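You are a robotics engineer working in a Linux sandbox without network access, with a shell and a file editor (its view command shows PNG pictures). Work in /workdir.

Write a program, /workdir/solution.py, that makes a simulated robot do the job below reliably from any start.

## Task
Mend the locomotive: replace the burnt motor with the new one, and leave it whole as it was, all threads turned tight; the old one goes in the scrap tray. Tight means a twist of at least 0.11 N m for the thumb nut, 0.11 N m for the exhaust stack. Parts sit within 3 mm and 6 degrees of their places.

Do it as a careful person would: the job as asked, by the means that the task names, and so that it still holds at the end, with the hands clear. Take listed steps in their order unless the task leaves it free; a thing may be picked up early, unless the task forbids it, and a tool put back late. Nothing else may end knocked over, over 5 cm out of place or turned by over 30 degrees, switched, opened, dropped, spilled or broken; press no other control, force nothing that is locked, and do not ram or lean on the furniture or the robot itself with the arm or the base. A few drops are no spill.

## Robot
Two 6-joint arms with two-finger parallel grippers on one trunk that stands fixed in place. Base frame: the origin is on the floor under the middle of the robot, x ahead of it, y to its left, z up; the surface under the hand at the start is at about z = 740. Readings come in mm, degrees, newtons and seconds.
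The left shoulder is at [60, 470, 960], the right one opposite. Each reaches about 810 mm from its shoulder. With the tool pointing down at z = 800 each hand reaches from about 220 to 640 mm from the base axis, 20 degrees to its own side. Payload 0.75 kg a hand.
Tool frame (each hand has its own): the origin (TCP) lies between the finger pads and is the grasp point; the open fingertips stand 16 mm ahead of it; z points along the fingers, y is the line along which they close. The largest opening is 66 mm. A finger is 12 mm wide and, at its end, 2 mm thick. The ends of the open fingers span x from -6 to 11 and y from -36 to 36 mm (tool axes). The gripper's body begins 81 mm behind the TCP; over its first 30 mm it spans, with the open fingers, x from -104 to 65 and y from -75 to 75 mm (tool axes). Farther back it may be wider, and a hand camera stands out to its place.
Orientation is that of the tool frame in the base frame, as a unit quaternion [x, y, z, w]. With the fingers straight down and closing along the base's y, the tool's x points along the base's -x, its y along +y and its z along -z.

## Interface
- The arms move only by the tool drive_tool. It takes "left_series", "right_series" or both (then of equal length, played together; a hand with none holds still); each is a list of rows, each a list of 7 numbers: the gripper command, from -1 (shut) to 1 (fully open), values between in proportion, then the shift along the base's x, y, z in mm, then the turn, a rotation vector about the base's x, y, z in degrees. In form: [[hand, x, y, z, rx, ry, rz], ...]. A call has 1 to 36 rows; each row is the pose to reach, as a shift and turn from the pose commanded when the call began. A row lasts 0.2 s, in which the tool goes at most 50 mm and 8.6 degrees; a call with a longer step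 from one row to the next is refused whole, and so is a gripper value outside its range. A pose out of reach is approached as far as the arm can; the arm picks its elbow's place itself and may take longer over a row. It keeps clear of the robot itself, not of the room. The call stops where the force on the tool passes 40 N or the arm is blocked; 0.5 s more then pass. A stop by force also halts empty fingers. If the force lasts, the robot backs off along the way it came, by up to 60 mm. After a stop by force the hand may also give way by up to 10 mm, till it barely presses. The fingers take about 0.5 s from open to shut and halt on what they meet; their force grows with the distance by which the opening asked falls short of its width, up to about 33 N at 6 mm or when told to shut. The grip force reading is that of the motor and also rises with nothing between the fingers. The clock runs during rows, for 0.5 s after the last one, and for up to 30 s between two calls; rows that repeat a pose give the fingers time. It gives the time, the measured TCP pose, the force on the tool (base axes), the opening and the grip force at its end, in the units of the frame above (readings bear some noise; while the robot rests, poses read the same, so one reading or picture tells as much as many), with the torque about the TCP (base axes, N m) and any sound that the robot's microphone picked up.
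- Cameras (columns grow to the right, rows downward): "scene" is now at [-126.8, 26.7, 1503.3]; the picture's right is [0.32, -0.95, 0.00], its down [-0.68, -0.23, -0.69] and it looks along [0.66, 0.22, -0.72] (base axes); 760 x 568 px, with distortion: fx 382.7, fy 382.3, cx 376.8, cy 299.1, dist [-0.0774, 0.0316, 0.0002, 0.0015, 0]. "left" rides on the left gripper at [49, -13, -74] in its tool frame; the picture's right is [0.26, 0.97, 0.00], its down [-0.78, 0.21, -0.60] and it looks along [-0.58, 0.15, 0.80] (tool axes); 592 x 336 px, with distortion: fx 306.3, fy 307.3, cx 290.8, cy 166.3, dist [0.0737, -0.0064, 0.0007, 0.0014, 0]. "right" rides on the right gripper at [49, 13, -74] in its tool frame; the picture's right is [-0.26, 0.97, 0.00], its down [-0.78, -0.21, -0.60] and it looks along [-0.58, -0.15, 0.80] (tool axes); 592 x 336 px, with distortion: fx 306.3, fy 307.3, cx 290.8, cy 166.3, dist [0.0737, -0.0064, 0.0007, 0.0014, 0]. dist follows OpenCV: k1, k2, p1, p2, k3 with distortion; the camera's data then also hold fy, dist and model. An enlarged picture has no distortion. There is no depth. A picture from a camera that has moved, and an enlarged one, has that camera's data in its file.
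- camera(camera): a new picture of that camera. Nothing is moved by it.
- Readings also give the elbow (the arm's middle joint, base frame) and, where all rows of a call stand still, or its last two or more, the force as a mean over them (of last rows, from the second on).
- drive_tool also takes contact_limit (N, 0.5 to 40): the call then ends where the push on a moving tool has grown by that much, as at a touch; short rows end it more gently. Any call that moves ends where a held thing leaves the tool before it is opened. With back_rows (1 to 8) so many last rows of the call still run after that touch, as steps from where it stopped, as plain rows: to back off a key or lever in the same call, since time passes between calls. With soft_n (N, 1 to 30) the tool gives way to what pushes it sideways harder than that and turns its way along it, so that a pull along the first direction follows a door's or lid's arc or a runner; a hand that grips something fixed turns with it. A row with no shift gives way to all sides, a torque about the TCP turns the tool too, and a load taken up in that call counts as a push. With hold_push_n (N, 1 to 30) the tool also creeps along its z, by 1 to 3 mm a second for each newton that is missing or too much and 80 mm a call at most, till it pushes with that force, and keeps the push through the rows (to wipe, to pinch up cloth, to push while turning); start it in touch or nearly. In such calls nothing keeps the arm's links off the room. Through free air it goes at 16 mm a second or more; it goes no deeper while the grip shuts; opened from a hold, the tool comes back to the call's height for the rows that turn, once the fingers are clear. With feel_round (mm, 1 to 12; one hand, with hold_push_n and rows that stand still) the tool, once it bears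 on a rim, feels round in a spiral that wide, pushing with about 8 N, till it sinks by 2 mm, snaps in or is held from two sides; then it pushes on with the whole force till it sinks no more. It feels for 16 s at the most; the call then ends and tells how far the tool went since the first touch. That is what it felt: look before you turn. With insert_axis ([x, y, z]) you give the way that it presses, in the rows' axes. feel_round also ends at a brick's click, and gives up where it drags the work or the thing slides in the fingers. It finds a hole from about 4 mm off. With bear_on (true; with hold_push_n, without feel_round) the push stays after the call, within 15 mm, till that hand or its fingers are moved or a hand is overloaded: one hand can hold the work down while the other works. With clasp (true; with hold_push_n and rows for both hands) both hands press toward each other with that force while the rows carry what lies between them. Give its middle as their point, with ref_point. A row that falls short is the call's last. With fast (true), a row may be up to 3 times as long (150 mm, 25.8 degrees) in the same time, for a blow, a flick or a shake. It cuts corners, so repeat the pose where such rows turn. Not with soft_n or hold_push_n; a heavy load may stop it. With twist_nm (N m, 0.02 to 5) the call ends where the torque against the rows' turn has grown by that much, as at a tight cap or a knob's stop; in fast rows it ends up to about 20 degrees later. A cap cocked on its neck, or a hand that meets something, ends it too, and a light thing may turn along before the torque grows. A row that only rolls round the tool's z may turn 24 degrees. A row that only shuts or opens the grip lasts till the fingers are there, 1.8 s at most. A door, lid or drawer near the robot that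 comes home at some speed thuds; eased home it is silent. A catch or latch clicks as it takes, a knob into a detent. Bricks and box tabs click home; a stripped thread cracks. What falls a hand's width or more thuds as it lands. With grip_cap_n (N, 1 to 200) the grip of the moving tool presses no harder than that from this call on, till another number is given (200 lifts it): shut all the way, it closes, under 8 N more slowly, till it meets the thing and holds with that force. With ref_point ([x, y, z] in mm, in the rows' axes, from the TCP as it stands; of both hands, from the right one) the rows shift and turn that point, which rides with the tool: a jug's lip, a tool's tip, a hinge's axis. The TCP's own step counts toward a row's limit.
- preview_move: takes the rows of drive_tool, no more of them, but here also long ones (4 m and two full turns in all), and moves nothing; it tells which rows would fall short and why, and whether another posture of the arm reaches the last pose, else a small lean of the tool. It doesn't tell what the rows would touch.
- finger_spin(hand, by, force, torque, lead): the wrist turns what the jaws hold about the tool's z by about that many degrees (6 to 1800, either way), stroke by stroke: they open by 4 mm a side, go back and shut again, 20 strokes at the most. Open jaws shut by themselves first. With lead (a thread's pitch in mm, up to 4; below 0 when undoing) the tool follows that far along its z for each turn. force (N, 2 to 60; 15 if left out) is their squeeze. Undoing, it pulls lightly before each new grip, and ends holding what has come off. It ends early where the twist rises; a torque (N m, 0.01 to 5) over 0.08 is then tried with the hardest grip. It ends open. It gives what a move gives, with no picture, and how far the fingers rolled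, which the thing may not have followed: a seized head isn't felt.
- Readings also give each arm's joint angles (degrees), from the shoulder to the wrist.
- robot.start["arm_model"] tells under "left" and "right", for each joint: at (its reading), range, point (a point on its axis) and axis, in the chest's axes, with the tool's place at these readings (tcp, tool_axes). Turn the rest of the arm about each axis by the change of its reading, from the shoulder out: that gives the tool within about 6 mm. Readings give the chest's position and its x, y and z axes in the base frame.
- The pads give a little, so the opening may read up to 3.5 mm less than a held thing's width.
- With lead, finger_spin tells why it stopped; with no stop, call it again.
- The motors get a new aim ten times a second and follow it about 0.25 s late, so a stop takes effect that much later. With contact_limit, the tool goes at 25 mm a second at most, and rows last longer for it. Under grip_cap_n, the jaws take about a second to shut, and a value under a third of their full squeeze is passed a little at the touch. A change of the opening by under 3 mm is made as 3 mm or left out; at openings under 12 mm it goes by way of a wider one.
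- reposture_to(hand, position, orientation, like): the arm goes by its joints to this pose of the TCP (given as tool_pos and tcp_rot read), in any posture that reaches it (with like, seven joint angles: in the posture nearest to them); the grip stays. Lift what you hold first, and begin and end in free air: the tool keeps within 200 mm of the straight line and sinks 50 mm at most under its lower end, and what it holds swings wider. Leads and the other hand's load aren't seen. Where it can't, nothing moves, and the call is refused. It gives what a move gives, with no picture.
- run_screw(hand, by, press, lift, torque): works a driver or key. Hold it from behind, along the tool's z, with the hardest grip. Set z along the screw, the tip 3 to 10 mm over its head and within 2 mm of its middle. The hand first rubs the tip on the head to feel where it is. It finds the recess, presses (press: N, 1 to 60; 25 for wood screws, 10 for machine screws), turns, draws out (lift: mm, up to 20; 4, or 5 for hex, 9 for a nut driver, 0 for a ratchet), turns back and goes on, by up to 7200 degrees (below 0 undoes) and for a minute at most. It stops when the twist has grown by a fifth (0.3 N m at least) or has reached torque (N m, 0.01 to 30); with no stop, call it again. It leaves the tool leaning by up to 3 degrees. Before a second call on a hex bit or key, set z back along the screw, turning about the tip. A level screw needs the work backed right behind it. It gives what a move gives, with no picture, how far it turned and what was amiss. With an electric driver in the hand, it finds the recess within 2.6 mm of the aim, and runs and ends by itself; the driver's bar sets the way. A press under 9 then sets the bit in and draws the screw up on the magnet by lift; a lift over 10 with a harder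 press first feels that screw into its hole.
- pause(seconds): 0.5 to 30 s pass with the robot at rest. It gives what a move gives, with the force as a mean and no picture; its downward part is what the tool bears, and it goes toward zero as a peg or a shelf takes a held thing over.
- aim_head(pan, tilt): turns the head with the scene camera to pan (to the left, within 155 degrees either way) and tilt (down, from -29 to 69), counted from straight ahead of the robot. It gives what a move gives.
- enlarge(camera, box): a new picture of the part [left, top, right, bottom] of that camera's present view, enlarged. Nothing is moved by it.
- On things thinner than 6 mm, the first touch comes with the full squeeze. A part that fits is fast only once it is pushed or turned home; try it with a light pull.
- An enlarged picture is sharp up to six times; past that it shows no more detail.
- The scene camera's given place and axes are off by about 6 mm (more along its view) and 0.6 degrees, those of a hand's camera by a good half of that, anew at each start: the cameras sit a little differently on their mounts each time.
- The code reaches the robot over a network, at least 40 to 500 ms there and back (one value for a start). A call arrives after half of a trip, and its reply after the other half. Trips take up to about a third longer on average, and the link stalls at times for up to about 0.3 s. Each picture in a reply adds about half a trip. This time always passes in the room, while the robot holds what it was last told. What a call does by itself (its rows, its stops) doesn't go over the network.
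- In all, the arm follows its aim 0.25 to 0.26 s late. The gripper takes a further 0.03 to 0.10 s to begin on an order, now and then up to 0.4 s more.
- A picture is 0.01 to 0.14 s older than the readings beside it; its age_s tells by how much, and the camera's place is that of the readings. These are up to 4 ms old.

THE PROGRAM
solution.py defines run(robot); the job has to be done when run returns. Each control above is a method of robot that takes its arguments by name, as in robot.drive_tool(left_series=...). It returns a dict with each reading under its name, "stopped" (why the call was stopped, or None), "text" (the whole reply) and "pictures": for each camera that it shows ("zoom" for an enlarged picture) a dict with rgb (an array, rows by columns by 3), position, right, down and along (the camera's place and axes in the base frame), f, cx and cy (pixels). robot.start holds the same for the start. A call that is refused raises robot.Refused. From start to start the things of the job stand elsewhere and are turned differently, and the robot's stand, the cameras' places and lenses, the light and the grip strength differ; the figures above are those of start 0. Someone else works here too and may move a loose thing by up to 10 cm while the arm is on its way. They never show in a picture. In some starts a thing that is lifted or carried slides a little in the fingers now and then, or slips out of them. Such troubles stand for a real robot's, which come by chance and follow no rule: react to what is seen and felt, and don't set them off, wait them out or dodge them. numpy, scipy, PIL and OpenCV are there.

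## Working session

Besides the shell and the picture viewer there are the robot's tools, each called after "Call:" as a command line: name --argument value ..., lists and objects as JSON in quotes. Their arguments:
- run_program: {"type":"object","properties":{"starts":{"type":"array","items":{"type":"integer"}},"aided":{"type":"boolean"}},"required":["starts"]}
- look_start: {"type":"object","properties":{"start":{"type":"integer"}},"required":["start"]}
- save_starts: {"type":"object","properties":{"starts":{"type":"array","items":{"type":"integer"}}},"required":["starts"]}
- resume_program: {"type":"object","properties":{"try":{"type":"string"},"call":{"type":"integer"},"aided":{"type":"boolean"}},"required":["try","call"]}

Start 0 reads:
time: 0.0
left_tool_pos: [285.2, 211.0, 1114.5]
left_tcp_rot: [0.001, 1.0, 0.007, -0.006]
left_contact_force: [0.1, 0.6, -0.1]
left_moment: [0.0, 0.0, -0.04]
left_finger_gap: 66.1
left_grasp_force: 0.1
left_joint angles: [49.0, -1.5, 0.0, 81.3, 0.0, 101.3, 48.9]
left_elbow: [94.1, 431.0, 1261.1]
right_tool_pos: [339.5, -92.7, 1005.8]
right_tcp_rot: [-0.003, 1.0, -0.01, -0.007]
right_contact_force: [0.1, -0.1, -0.3]
right_moment: [-0.01, -0.06, 0.0]
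right_finger_gap: 66.1
right_grasp_force: 0.1
right_joint angles: [53.5, 23.5, 0.0, 67.6, 0.1, 90.3, 53.0]
right_elbow: [164.1, -330.2, 1211.1]
chest position: [-0.1, -0.2, 959.9]
chest axes: [[1.0, 0.0, 0.0], [0.0, 1.0, 0.0], [0.0, 0.0, 1.0]]
head pan, tilt: [18.5, 46.1]
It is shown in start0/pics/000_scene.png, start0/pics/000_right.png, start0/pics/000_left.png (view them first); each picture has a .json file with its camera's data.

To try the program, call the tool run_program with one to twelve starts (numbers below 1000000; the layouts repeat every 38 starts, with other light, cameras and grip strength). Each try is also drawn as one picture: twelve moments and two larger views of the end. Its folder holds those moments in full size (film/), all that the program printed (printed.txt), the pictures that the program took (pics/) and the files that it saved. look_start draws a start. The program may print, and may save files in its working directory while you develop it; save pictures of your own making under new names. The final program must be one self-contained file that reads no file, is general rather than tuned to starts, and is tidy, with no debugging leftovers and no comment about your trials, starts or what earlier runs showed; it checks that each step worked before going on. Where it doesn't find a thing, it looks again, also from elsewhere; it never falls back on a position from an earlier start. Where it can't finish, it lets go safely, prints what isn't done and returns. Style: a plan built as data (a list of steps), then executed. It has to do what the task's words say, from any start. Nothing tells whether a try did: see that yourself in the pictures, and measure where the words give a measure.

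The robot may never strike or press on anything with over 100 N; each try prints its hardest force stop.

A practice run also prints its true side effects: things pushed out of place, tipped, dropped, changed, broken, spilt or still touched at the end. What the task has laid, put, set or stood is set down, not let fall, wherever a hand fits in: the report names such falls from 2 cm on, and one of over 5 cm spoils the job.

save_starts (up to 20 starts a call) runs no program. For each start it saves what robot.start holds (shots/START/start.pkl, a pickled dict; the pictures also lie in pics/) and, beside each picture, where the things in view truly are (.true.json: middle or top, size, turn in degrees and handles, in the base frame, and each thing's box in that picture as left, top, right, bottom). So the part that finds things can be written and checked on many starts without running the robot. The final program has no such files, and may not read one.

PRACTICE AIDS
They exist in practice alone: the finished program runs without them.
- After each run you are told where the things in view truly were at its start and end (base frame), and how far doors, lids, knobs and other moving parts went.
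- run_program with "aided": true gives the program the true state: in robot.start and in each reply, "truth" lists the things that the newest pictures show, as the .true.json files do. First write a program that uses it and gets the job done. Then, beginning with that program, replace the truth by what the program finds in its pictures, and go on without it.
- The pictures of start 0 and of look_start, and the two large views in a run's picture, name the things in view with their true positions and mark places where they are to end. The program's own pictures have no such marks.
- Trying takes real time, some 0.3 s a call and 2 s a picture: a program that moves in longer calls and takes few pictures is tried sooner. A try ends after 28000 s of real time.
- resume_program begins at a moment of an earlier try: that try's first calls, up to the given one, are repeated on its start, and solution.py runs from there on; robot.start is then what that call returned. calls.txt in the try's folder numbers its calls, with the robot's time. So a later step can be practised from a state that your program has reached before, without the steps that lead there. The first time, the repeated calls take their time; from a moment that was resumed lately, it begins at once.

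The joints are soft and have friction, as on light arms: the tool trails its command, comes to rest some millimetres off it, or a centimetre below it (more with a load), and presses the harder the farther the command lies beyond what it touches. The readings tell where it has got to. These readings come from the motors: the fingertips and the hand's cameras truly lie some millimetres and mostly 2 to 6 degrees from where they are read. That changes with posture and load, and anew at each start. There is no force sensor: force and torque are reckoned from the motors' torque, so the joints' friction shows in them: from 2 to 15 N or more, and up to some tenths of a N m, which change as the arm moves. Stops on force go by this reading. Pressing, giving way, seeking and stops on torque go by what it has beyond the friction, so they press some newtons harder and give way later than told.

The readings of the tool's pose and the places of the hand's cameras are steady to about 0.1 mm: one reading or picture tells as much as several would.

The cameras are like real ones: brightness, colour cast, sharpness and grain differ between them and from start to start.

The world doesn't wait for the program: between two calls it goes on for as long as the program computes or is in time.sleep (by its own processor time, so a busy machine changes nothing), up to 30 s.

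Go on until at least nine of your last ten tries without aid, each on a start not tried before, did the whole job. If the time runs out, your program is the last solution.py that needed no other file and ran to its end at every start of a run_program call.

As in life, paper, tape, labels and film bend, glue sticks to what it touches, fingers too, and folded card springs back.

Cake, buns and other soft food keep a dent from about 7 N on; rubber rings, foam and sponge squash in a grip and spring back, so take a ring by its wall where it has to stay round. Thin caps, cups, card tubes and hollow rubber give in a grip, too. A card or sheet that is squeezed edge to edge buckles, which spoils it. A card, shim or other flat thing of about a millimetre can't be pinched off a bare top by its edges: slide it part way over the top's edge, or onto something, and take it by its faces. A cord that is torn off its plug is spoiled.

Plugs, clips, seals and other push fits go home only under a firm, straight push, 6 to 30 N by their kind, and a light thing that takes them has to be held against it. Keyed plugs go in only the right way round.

```bash
cd /workdir; ls -laR . | head -50; cat start0/pics/*.json; nproc; free -g; python3 -c "import cv2, scipy, numpy; print(cv2.__version__, scipy.__version__, numpy.__version__)"; pip list 2>/dev/null
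```

```text
.:
total 16
drwxr-xr-x  4 agent agent 4096 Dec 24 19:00 .
drwxr-xr-x 22 root  root  4096 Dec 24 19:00 ..
drwxr-xr-x  2 agent agent 4096 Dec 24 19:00 pics
drwxr-xr-x  3 agent agent 4096 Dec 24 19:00 start0

./pics:
total 8
drwxr-xr-x 2 agent agent 4096 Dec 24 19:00 .
drwxr-xr-x 4 agent agent 4096 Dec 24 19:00 ..

./start0:
total 12
drwxr-xr-x 3 agent agent 4096 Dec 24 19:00 .
drwxr-xr-x 4 agent agent 4096 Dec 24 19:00 ..
drwxr-xr-x 2 agent agent 4096 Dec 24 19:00 pics

./start0/pics:
total 1052
drwxr-xr-x 2 agent agent   4096 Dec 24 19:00 .
drwxr-xr-x 3 agent agent   4096 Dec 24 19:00 ..
-rw-r--r-- 1 agent agent    273 Jan  1  1970 000_left.json
-rw-r--r-- 1 agent agent 252687 Jan  1  1970 000_left.png
-rw-r--r-- 1 agent agent    275 Jan  1  1970 000_right.json
-rw-r--r-- 1 agent agent 286243 Jan  1  1970 000_right.png
-rw-r--r-- 1 agent agent    274 Jan  1  1970 000_scene.json
-rw-r--r-- 1 agent agent 512339 Jan  1  1970 000_scene.png
{"position": [237.3, 197.3, 1188.6], "right": [-0.2539, 0.9671, 0.017], "down": [0.7831, 0.1953, 0.5904], "along": [0.5676, 0.1632, -0.8069], "f": 306.3, "cx": 290.8, "cy": 166.3, "fy": 307.3, "dist": [0.0737, -0.0064, 0.0007, 0.0014, 0], "model": "radial", "age_s": 0.037}{"position": [292.2, -78.8, 1080.5], "right": [0.2489, 0.9683, -0.0214], "down": [0.7853, -0.1888, 0.5896], "along": [0.567, -0.1635, -0.8074], "f": 306.3, "cx": 290.8, "cy": 166.3, "fy": 307.3, "dist": [0.0737, -0.0064, 0.0007, 0.0014, 0], "model": "radial", "age_s": 0.044}{"position": [-126.8, 26.7, 1503.3], "right": [0.3169, -0.9485, 0.0], "down": [-0.6836, -0.2284, -0.6932], "along": [0.6575, 0.2197, -0.7207], "f": 382.7, "cx": 376.8, "cy": 299.1, "fy": 382.3, "dist": [-0.0774, 0.0316, 0.0002, 0.0015, 0], "model": "radial", "age_s": 0.041}2
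               total        used        free      shared  buff/cache   available
Mem:               3           0           3           0           0           3
Swap:              0           0           0
4.12.0 1.16.1 2.3.5
```

View /workdir/start0/pics/000_scene.png

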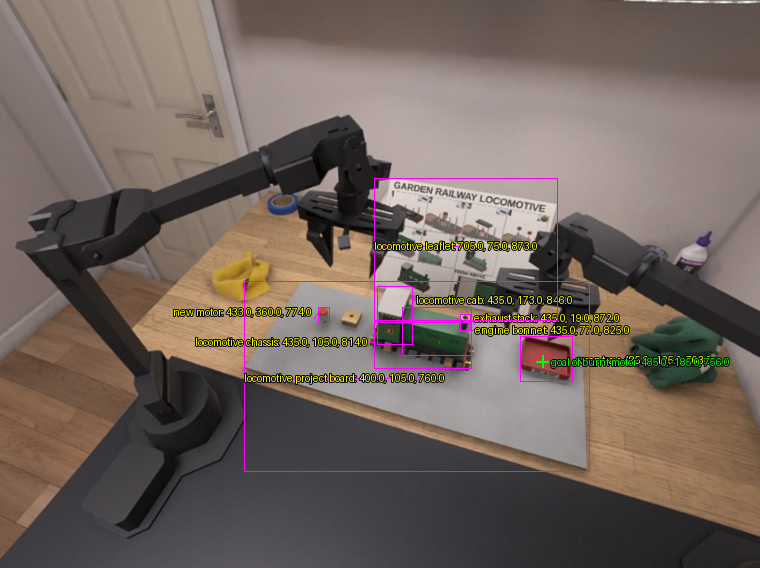

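View /workdir/start0/pics/000_right.png

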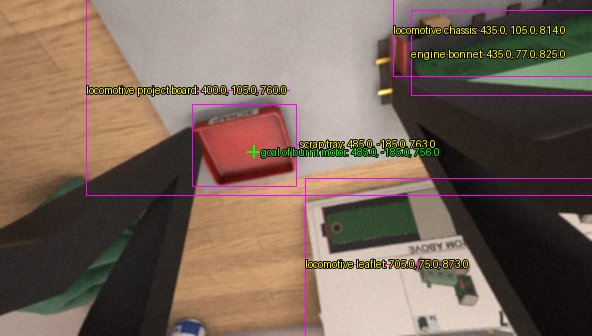

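View /workdir/start0/pics/000_left.png

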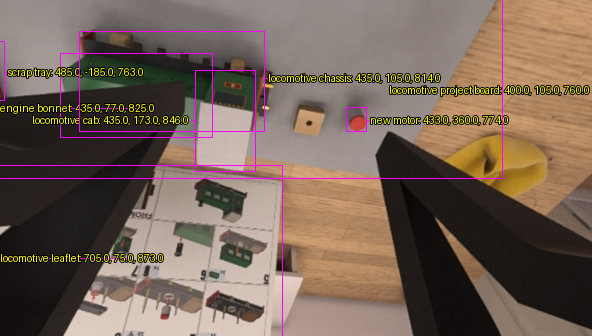

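Call:
save_starts --starts '[0,1,2,3,4,5,6,7,8,9,10,11,12,13,14,15,16,17,18,19]'

```text
shots/0: start.pkl, pics/000_scene.true.json, pics/000_right.true.json, pics/000_left.true.json
shots/1: start.pkl, pics/000_scene.true.json, pics/000_right.true.json, pics/000_left.true.json
shots/2: start.pkl, pics/000_scene.true.json, pics/000_right.true.json, pics/000_left.true.json
shots/3: start.pkl, pics/000_scene.true.json, pics/000_right.true.json, pics/000_left.true.json
shots/4: start.pkl, pics/000_scene.true.json, pics/000_right.true.json, pics/000_left.true.json
shots/5: start.pkl, pics/000_scene.true.json, pics/000_right.true.json, pics/000_left.true.json
shots/6: start.pkl, pics/000_scene.true.json, pics/000_right.true.json, pics/000_left.true.json
shots/7: start.pkl, pics/000_scene.true.json, pics/000_right.true.json, pics/000_left.true.json
shots/8: start.pkl, pics/000_scene.true.json, pics/000_right.true.json, pics/000_left.true.json
shots/9: start.pkl, pics/000_scene.true.json, pics/000_right.true.json, pics/000_left.true.json
shots/10: start.pkl, pics/000_scene.true.json, pics/000_right.true.json, pics/000_left.true.json
shots/11: start.pkl, pics/000_scene.true.json, pics/000_right.true.json, pics/000_left.true.json
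shots/12: start.pkl, pics/000_scene.true.json, pics/000_right.true.json, pics/000_left.true.json
shots/13: start.pkl, pics/000_scene.true.json, pics/000_right.true.json, pics/000_left.true.json
shots/14: start.pkl, pics/000_scene.true.json, pics/000_right.true.json, pics/000_left.true.json
shots/15: start.pkl, pics/000_scene.true.json, pics/000_right.true.json, pics/000_left.true.json
shots/16: start.pkl, pics/000_scene.true.json, pics/000_right.true.json, pics/000_left.true.json
shots/17: start.pkl, pics/000_scene.true.json, pics/000_right.true.json, pics/000_left.true.json
shots/18: start.pkl, pics/000_scene.true.json, pics/000_right.true.json, pics/000_left.true.json
shots/19: start.pkl, pics/000_scene.true.json, pics/000_right.true.json, pics/000_left.true.json
```

```bash
cd /workdir; cat > solution.py <<'EOF'
import numpy as np, pickle
def run(robot):
    s = robot.start
    for k,v in s.items():
        if k!='pictures': print(k, v)
    r = robot.drive_tool(right_series=[[1,-10*i,-25*i,15*i,0,0,0] for i in range(1,9)], left_series=[[1,-5*i,25*i,5*i,0,0,0] for i in range(1,9)])
    print(r['text'])
    print({k:(v if k!='pictures' else list(v)) for k,v in r.items()})
    r = robot.camera(camera='scene')
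    print(r['text'])
    for box in ([370,170,570,330],[380,175,480,250],[465,185,565,260],[375,235,475,310],[455,250,555,325],[360,275,490,375],[300,290,380,350],[510,325,590,390]):
        r = robot.enlarge(camera='scene', box=box)
        print(r['text'])
        print({k:(v if k!='rgb' else v.shape) for k,v in r['pictures']['zoom'].items()})
EOF
```

```text
(no output)
```

Call:
run_program --starts '[0]' --aided true

```text
start 0: the program ran to its end; ended at 5 s after 10 calls; force stops 0; side effects: none; picture: runs/002_start0/film.png
truly, at the start (base frame, mm): new motor middle [433.0, 360.0, 774.0], turned -34.0 degrees; engine bonnet middle [435.0, 77.0, 825.0], turned -90.0 degrees; locomotive cab middle [435.0, 173.0, 846.0], turned -90.0 degrees; exhaust stack middle [435.0, 19.0, 872.0], turned -90.0 degrees; scrap tray top [485.0, -185.0, 756.0], turned 90.0 degrees; scrap tray middle [485.0, -185.0, 763.0], turned -90.0 degrees; locomotive chassis middle [435.0, 105.0, 814.0], turned -90.0 degrees; locomotive project board middle [400.0, 105.0, 760.0], turned -90.0 degrees; locomotive leaflet middle [705.0, 75.0, 873.0], turned -89.0 degrees
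truly, at the end (base frame, mm): new motor middle [433.0, 360.0, 774.0], turned -34.0 degrees; engine bonnet middle [435.0, 77.0, 825.0], turned -90.0 degrees; locomotive cab middle [435.0, 173.0, 846.0], turned -90.0 degrees; exhaust stack middle [435.0, 19.0, 872.0], turned -90.0 degrees; scrap tray top [485.0, -185.0, 756.0], turned 90.0 degrees; scrap tray middle [485.0, -185.0, 763.0], turned -90.0 degrees
: -90.0, 'tilt': 0, 'foot_top_z': [752.0, 774.0]}], 'pictures': []}
taken
3.47 times; it has an f, cx and cy of its own
{'position': array([-126.9,   26.7, 1503.3]), 'right': array([ 0.3169, -0.9485,  0.    ]), 'down': array([-0.6836, -0.2284, -0.6932]), 'along': array([ 0.6575,  0.2197, -0.7207]), 'f': 1327.5, 'cx': 49.2, 'cy': 459.1, 'age_s': 0.023, 'rgb': (568, 760, 3)}
7.43 times; it has an f, cx and cy of its own
{'position': array([-126.8,   26.7, 1503.3]), 'right': array([ 0.3169, -0.9485,  0.    ]), 'down': array([-0.6836, -0.2284, -0.6932]), 'along': array([ 0.6575,  0.2197, -0.7207]), 'f': 2842.3, 'cx': -19.3, 'cy': 934.0, 'age_s': 0.034, 'rgb': (568, 760, 3)}
7.33 times; it has an f, cx and cy of its own
{'position': array([-126.8,   26.7, 1503.3]), 'right': array([ 0.3169, -0.9485,  0.    ]), 'down': array([-0.6836, -0.2284, -0.6932]), 'along': array([ 0.6575,  0.2197, -0.7207]), 'f': 2806.2, 'cx': -648.9, 'cy': 856.4, 'age_s': 0.035, 'rgb': (568, 760, 3)}
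7.52 times; it has an f, cx and cy of its own
{'position': array([-126.8,   26.7, 1503.3]), 'right': array([ 0.3169, -0.9485,  0.    ]), 'down': array([-0.6836, -0.2284, -0.6932]), 'along': array([ 0.6575,  0.2197, -0.7207]), 'f': 2879.2, 'cx': 15.1, 'cy': 485.8, 'age_s': 0.026, 'rgb': (568, 760, 3)}
7.42 times; it has an f, cx and cy of its own
{'position': array([-126.8,   26.7, 1503.3]), 'right': array([ 0.3169, -0.9485,  0.    ]), 'down': array([-0.6836, -0.2284, -0.6932]), 'along': array([ 0.6575,  0.2197, -0.7207]), 'f': 2840.3, 'cx': -582.0, 'cy': 371.8, 'age_s': 0.014, 'rgb': (568, 760, 3)}
5.63 times; it has an f, cx and cy of its own
{'position': array([-126.8,   26.7, 1503.3]), 'right': array([ 0.3169, -0.9485,  0.    ]), 'down': array([-0.6836, -0.2284, -0.6932]), 'along': array([ 0.6575,  0.2197, -0.7207]), 'f': 2156.3, 'cx': 106.0, 'cy': 136.6, 'age_s': 0.029, 'rgb': (568, 760, 3)}
9.41 times; it has an f, cx and cy of its own
{'position': array([-126.8,   26.7, 1503.3]), 'right': array([ 0.3169, -0.9485,  0.    ]), 'down': array([-0.6836, -0.2284, -0.6932]), 'along': array([ 0.6575,  0.2197, -0.7207]), 'f': 3602.3, 'cx': 728.4, 'cy': 86.4, 'age_s': 0.016, 'rgb': (568, 760, 3)}
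8.48 times; it has an f, cx and cy of its own
{'position': array([-126.8,   26.7, 1503.3]), 'right': array([ 0.3169, -0.9485,  0.    ]), 'down': array([-0.6836, -0.2284, -0.6932]), 'along': array([ 0.6575,  0.2197, -0.7207]), 'f': 3247.2, 'cx': -1114.6, 'cy': -221.9, 'age_s': 0.031, 'rgb': (568, 760, 3)}
```

```bash
cd /workdir; ls -R runs | head -50; head -c 9000 runs/002_start0/printed.txt; cat runs/002_start0/calls.txt; cat shots/0/pics/000_scene.true.json
```

```text
runs:
002_start0

runs/002_start0:
calls.txt
film
film.png
pics
printed.txt
solution.py

runs/002_start0/film:
00_0s.png
01_0s.png
02_0s.png
03_2s.png
04_2s.png
05_2s.png
06_2s.png
07_2s.png
08_2s.png
09_5s.png
10_5s.png
11_5s.png

runs/002_start0/pics:
000_left.json
000_left.png
000_right.json
000_right.png
000_scene.json
000_scene.png
002_scene.json
002_scene.png
003_zoom.json
003_zoom.png
004_zoom.json
004_zoom.png
005_zoom.json
005_zoom.png
006_zoom.json
006_zoom.png
007_zoom.json
007_zoom.png
008_zoom.json
008_zoom.png
009_zoom.json
009_zoom.png
010_zoom.json
010_zoom.png
stopped None
text time: 0.0
left_tool_pos: [285.2, 211.0, 1114.5]
left_tcp_rot: [0.001, 1.0, 0.007, -0.006]
left_contact_force: [0.1, 0.6, -0.1]
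left_moment: [0.0, 0.0, -0.04]
left_finger_gap: 66.1
left_grasp_force: 0.1
left_joint angles: [49.0, -1.5, 0.0, 81.3, 0.0, 101.3, 48.9]
left_elbow: [94.1, 431.0, 1261.1]
right_tool_pos: [339.5, -92.7, 1005.8]
right_tcp_rot: [-0.003, 1.0, -0.01, -0.007]
right_contact_force: [0.1, -0.1, -0.3]
right_moment: [-0.01, -0.06, 0.0]
right_finger_gap: 66.1
right_grasp_force: 0.1
right_joint angles: [53.5, 23.5, 0.0, 67.6, 0.1, 90.3, 53.0]
right_elbow: [164.1, -330.2, 1211.1]
chest position: [-0.1, -0.2, 959.9]
chest axes: [[1.0, 0.0, 0.0], [0.0, 1.0, 0.0], [0.0, 0.0, 1.0]]
head pan, tilt: [18.5, 46.1]
time 0.0
left_tool_pos [285.2, 211.0, 1114.5]
left_tcp_rot [0.001, 1.0, 0.007, -0.006]
left_contact_force [0.1, 0.6, -0.1]
left_moment [0.0, 0.0, -0.04]
left_finger_gap 66.1
left_grasp_force 0.1
left_joint angles [49.0, -1.5, 0.0, 81.3, 0.0, 101.3, 48.9]
left_elbow [94.1, 431.0, 1261.1]
right_tool_pos [339.5, -92.7, 1005.8]
right_tcp_rot [-0.003, 1.0, -0.01, -0.007]
right_contact_force [0.1, -0.1, -0.3]
right_moment [-0.01, -0.06, 0.0]
right_finger_gap 66.1
right_grasp_force 0.1
right_joint angles [53.5, 23.5, 0.0, 67.6, 0.1, 90.3, 53.0]
right_elbow [164.1, -330.2, 1211.1]
chest position [-0.1, -0.2, 959.9]
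chest axes [[1.0, 0.0, 0.0], [0.0, 1.0, 0.0], [0.0, 0.0, 1.0]]
head pan, tilt [18.5, 46.1]
truth [{'name': 'new motor', 'centre': [433.0, 360.0, 774.0], 'size': [24.0, 24.0, 45.0], 'yaw': -34.0, 'tilt': 0, 'foot_top_z': [752.0, 797.0]}, {'name': 'engine bonnet', 'centre': [435.0, 77.0, 825.0], 'size': [144.0, 52.0, 62.0], 'yaw': -90.0, 'tilt': 0, 'foot_top_z': [794.0, 856.0]}, {'name': 'locomotive cab', 'centre': [435.0, 173.0, 846.0], 'size': [63.0, 82.0, 104.0], 'yaw': -90.0, 'tilt': 0, 'foot_top_z': [794.0, 898.0]}, {'name': 'exhaust stack', 'centre': [435.0, 19.0, 872.0], 'size': [19.0, 19.0, 33.0], 'yaw': -90.0, 'tilt': 0, 'foot_top_z': [856.0, 889.0]}, {'name': 'scrap tray', 'top': [485.0, -185.0, 756.0], 'size': [100.0, 80.0], 'yaw': 90.0}, {'name': 'scrap tray', 'centre': [485.0, -185.0, 763.0], 'size': [110.0, 90.0, 22.0], 'yaw': -90.0, 'tilt': 0, 'foot_top_z': [752.0, 774.0]}, {'name': 'locomotive chassis', 'centre': [435.0, 105.0, 814.0], 'size': [228.0, 84.0, 108.0], 'yaw': -90.0, 'tilt': 0, 'foot_top_z': [760.0, 868.0]}, {'name': 'locomotive project board', 'centre': [400.0, 105.0, 760.0], 'size': [760.0, 310.0, 40.0], 'yaw': -90.0, 'tilt': 0, 'foot_top_z': [740.0, 780.0]}, {'name': 'locomotive leaflet', 'centre': [705.0, 75.0, 873.0], 'size': [420.0, 193.0, 265.0], 'yaw': -89.0, 'tilt': 0, 'foot_top_z': [740.0, 1005.0]}]
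arm_model {'left': {'at': [49.0, -1.46, 0.0, 81.34, 0.04, 101.26, 48.87], 'range': [[-175.0, 175.0], [-104.0, 70.0], [0.0, 0.0], [2.0, 178.0], [-175.0, 175.0], [-105.0, 126.0], [-175.0, 175.0]], 'point': [[60.0, 470.0, -48.0], [60.0, 470.0, 0.0], [60.0, 470.0, 0.0], [94.0, 430.9, 301.4], [223.2, 282.3, 336.6], [287.8, 208.0, 354.2], [286.4, 209.5, 249.5]], 'axis': [[0.0, 0.0, -1.0], [0.7547, 0.6561, 0.0], [0.0, 0.0, 0.0], [0.7547, 0.6561, 0.0], [-0.6459, 0.7429, -0.1758], [0.7547, 0.656, -0.0006], [0.0135, -0.0145, 0.9998]], 'slides': [False, False, False, False, False, False, False], 'tcp': [285.2, 210.9, 154.5], 'tool_axes': [[-0.9999, 0.0015, 0.0127], [0.0017, 0.9999, 0.0145], [-0.0127, 0.0145, -0.9998]]}, 'right': {'at': [53.45, 23.52, 0.0, 67.6, 0.07, 90.27, 52.98], 'range': [[-175.0, 175.0], [-104.0, 70.0], [0.0, 0.0], [2.0, 178.0], [-175.0, 175.0], [-105.0, 126.0], [-175.0, 175.0]], 'point': [[60.0, -470.0, -48.1], [60.0, -470.0, 0.0], [60.0, -470.0, 0.0], [163.8, -330.0, 251.3], [282.9, -169.3, 247.4], [342.4, -89.0, 245.5], [340.8, -91.0, 140.8]], 'axis': [[0.0, 0.0, 1.0], [-0.8034, 0.5955, 0.0], [0.0, 0.0, 0.0], [-0.8034, 0.5955, 0.0], [0.5954, 0.8032, -0.0194], [-0.8033, 0.5955, 0.0013], [-0.0154, -0.0186, -0.9997]], 'slides': [False, False, False, False, False, False, False], 'tcp': [339.4, -92.7, 45.8], 'tool_axes': [[-0.9999, -0.0073, 0.0147], [-0.0075, 0.9998, -0.0185], [-0.0146, -0.0186, -0.9997]]}}
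time: 2.3
left_tool_pos: [245.2, 407.3, 1158.5]
left_tcp_rot: [0.001, 1.0, 0.003, -0.004]
left_contact_force: [3.3, -1.6, 4.1]
left_moment: [-0.01, -0.11, 0.08]
left_finger_gap: 66.1
left_grasp_force: 0.1
left_joint angles: [18.8, -27.1, 0.0, 96.8, -0.1, 110.9, 18.6]
left_elbow: [-18.9, 497.0, 1254.0]
right_tool_pos: [261.5, -285.8, 1130.8]
right_tcp_rot: [-0.003, 1.0, -0.003, -0.006]
right_contact_force: [3.2, 5.1, 4.9]
right_moment: [0.14, -0.01, -0.09]
right_finger_gap: 66.1
right_grasp_force: 0.0
right_joint angles: [42.3, -14.4, 0.0, 91.8, 0.3, 103.4, 41.9]
right_elbow: [46.8, -481.9, 1264.9]
left joints allow a turn about the tool's z of: [190.0, -150.0]
right joints allow a turn about the tool's z of: [130.0, -210.0]
chest position: [-0.1, -0.2, 959.9]
chest axes: [[1.0, 0.0, 0.0], [0.0, 1.0, 0.0], [0.0, 0.0, 1.0]]
head pan, tilt: [18.5, 46.1]
{'stopped': None, 'text': "time: 2.3\nleft_tool_pos: [245.2, 407.3, 1158.5]\nleft_tcp_rot: [0.001, 1.0, 0.003, -0.004]\nleft_contact_force: [3.3, -1.6, 4.1]\nleft_moment: [-0.01, -0.11, 0.08]\nleft_finger_gap: 66.1\nleft_grasp_force: 0.1\nleft_joint angles: [18.8, -27.1, 0.0, 96.8, -0.1, 110.9, 18.6]\nleft_elbow: [-18.9, 497.0, 1254.0]\nright_tool_pos: [261.5, -285.8, 1130.8]\nright_tcp_rot: [-0.003, 1.0, -0.003, -0.006]\nright_contact_force: [3.2, 5.1, 4.9]\nright_moment: [0.14, -0.01, -0.09]\nright_finger_gap: 66.1\nright_grasp_force: 0.0\nright_joint angles: [42.3, -14.4, 0.0, 91.8, 0.3, 103.4, 41.9]\nright_elbow: [46.8, -481.9, 1264.9]\nleft joints allow a turn about the tool's z of: [190.0, -150.0]\nright joints allow a turn about the tool's z of: [130.0, -210.0]\nchest position: [-0.1, -0.2, 959.9]\nchest axes: [[1.0, 0.0, 0.0], [0.0, 1.0, 0.0], [0.0, 0.0, 1.0]]\nhead pan, tilt: [18.5, 46.1]", 'time': 2.3, 'left_tool_pos':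 [245.2, 407.3, 1158.5], 'left_tcp_rot': [0.001, 1.0, 0.003, -0.004], 'left_contact_force': [3.3, -1.6, 4.1], 'left_moment': [-0.01, -0.11, 0.08], 'left_finger_gap': 66.1, 'left_grasp_force': 0.1, 'left_joint angles': [18.8, -27.1, 0.0, 96.8, -0.1, 110.9, 18.6], 'left_elbow': [-18.9, 497.0, 1254.0], 'right_tool_pos': [261.5, -285.8, 1130.8], 'right_tcp_rot': [-0.003, 1.0, -0.003, -0.006], 'right_contact_force': [3.2, 5.1, 4.9], 'right_moment': [0.14, -0.01, -0.09], 'right_finger_gap': 66.1, 'right_grasp_force': 0.0, 'right_joint angles': [42.3, -14.4, 0.0, 91.8, 0.3, 103.4, 41.9], 'right_elbow': [46.8, -481.9, 1264.9], "left joints allow a turn about the tool's z of": [190.0, -150.0], "right joints allow a turn about the tool's z of": [130.0, -210.0], 'chest position': [-0.1, -0.2, 959.9], 'chest axes': [[1.0, 0.0, 0.0], [0.0, 1.0, 0.0], [0.0, 0.0, 1.0]], 'head pan, tilt': [18.5, 46.1], 'truth': [{'name': 'new motor', 'centre': [433.0, 360.0, 774.0], 'size': [24.0, 24.0, 45.0], 'yaw': -34.0, 'tilt': 0, 'foot_top_z': [752.0, 797.0]}, {'name': 'engine bonnet', 'centre': [435.0, 77.0, 825.0], 'size': [144.0, 52.0, 62.0], 'yaw': -90.0, 'tilt': 0, 'foot_top_z': [794.0, 856.0]}, {'name': 'locomotive cab', 'centre': [435.0, 173.0, 846.0], 'size': [63.0, 82.0, 104.0], 'yaw': -90.0, 'tilt': 0, 'foot_top_z': [794.0, 898.0]}, {'name': 'exhaust stack', 'centre': [435.0, 19.0, 872.0], 'size': [19.0, 19.0, 33.0], 'yaw': -90.0, 'tilt': 0, 'foot_top_z': [856.0, 889.0]}, {'name': 'scrap tray', 'top': [485.0, -185.0, 756.0], 'size': [100.0, 80.0], 'yaw': 90.0}, {'name': 'scrap tray', 'centre': [485.0, -185.0, 763.0], 'size': [110.0, 90.0, 22.0], 'yaw': -90.0, 'tilt': 0, 'foot_top_z': [752.0, 774.0]}], 'pictures': []}
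taken
3.47 times; it has an f, cx and cy of its own
{'position': array([-126.9,   26.7, 1503.3]), 'right': array([ 0.3169, -0.9485,  0.    ]), 'down': array([-0.6836, -0.2284, -0.6932]), 'along': array([ 0.6575,  0.2197, -0.7207]), 'f': 1327.5, 'cx': 49.2, 'cy': 459.1, 'age_s': 0.023, 'rgb': (568, 760, 3)}
7.43 times; it has an f, cx and cy of its own
{'position': array([-126.8,   26.7, 1503.3]), 'right': array([ 0.3169, -0.9485,  0.    ]), 'down': array([-0.6836, -0.2284, -0.6932]), 'along': array([ 0.6575,  0.2197, -0.7207]), 'f': 2842.3, 'cx': -19.3, 'cy': 934.0, 'age_s': 0.034, 'rgb': (568, 760, 3)}
7.33 times; it has an f, cx and cy of its own
{'position': array([-126.8,   26.7, 1503.3]), 'right': array([ 0.3169, -0.9485,  0.    ]), 'down': array([-0.6836, -0.2284, -0.6932]), 'along': array([ 0.6575,  0.2197, -0.7207]), 'f': 2806.2, 'cx': -648.9, 'cy': 856.4, 'age_s': 0.035, 'rgb': (568, 760, 3)}
7.52 times; it has an f, cx and cy of its own
{'position': array([-126.8,   26.7, 1503.3]), 'right': array([ 0.3169, -0.9485,  0.    ]), 'down': array([-0.6836, -0.2284, -0.6932]), 'along': array([ 0.6575,  0.2197, -0.7207]), 'f': 2879.2, 'cx': 15.1, 'cy': 485.8, 'age_s': 0.026, 'rgb': (568, 760, 3)}
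7.42 times; it has an f, cx and cy of its own
{'position': array([-126.8,   26.7, 1503.3]), 'r1 2.3 s drive_tool
2 2.4 s camera
3 2.7 s enlarge
4 3.0 s enlarge
5 3.4 s enlarge
6 3.6 s enlarge
7 4.0 s enlarge
8 4.2 s enlarge
9 4.6 s enlarge
10 4.8 s enlarge
{"time_s": 0.0, "things": [{"name": "new motor", "centre": [433.0, 360.0, 774.0], "size": [24.0, 24.0, 45.0], "yaw": -34.0, "tilt": 0, "foot_top_z": [752.0, 797.0], "box": [318, 307, 329, 323]}, {"name": "engine bonnet", "centre": [435.0, 77.0, 825.0], "size": [144.0, 52.0, 62.0], "yaw": -90.0, "tilt": 0, "foot_top_z": [794.0, 856.0], "box": [402, 307, 471, 355]}, {"name": "locomotive cab", "centre": [435.0, 173.0, 846.0], "size": [63.0, 82.0, 104.0], "yaw": -90.0, "tilt": 0, "foot_top_z": [794.0, 898.0], "box": [377, 286, 412, 344]}, {"name": "exhaust stack", "centre": [435.0, 19.0, 872.0], "size": [19.0, 19.0, 33.0], "yaw": -90.0, "tilt": 0, "foot_top_z": [856.0, 889.0], "box": [460, 314, 470, 330]}, {"name": "scrap tray", "top": [485.0, -185.0, 756.0], "size": [100.0, 80.0], "yaw": 90.0}, {"name": "scrap tray", "centre": [485.0, -185.0, 763.0], "size": [110.0, 90.0, 22.0], "yaw": -90.0, "tilt": 0, "foot_top_z": [752.0, 774.0], "box": [520, 336, 572, 381]}, {"name": "locomotive chassis", "centre": [435.0, 105.0, 814.0], "size": [228.0, 84.0, 108.0], "yaw": -90.0, "tilt": 0, "foot_top_z": [760.0, 868.0], "box": [374, 322, 471, 368]}, {"name": "locomotive project board", "centre": [400.0, 105.0, 760.0], "size": [760.0, 310.0, 40.0], "yaw": -90.0, "tilt": 0, "foot_top_z": [740.0, 780.0], "box": [244, 281, 589, 471]}, {"name": "locomotive leaflet", "centre": [705.0, 75.0, 873.0], "size": [420.0, 193.0, 265.0], "yaw": -89.0, "tilt": 0, "foot_top_z": [740.0, 1005.0], "box": [374, 178, 557, 320]}]}
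```

View /workdir/runs/002_start0/pics/003_zoom.png

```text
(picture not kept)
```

View /workdir/runs/002_start0/pics/004_zoom.png

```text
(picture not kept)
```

View /workdir/runs/002_start0/pics/005_zoom.png

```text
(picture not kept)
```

View /workdir/runs/002_start0/pics/006_zoom.png

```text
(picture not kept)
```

View /workdir/runs/002_start0/pics/007_zoom.png

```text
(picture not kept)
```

View /workdir/runs/002_start0/pics/008_zoom.png

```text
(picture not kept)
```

View /workdir/runs/002_start0/pics/009_zoom.png

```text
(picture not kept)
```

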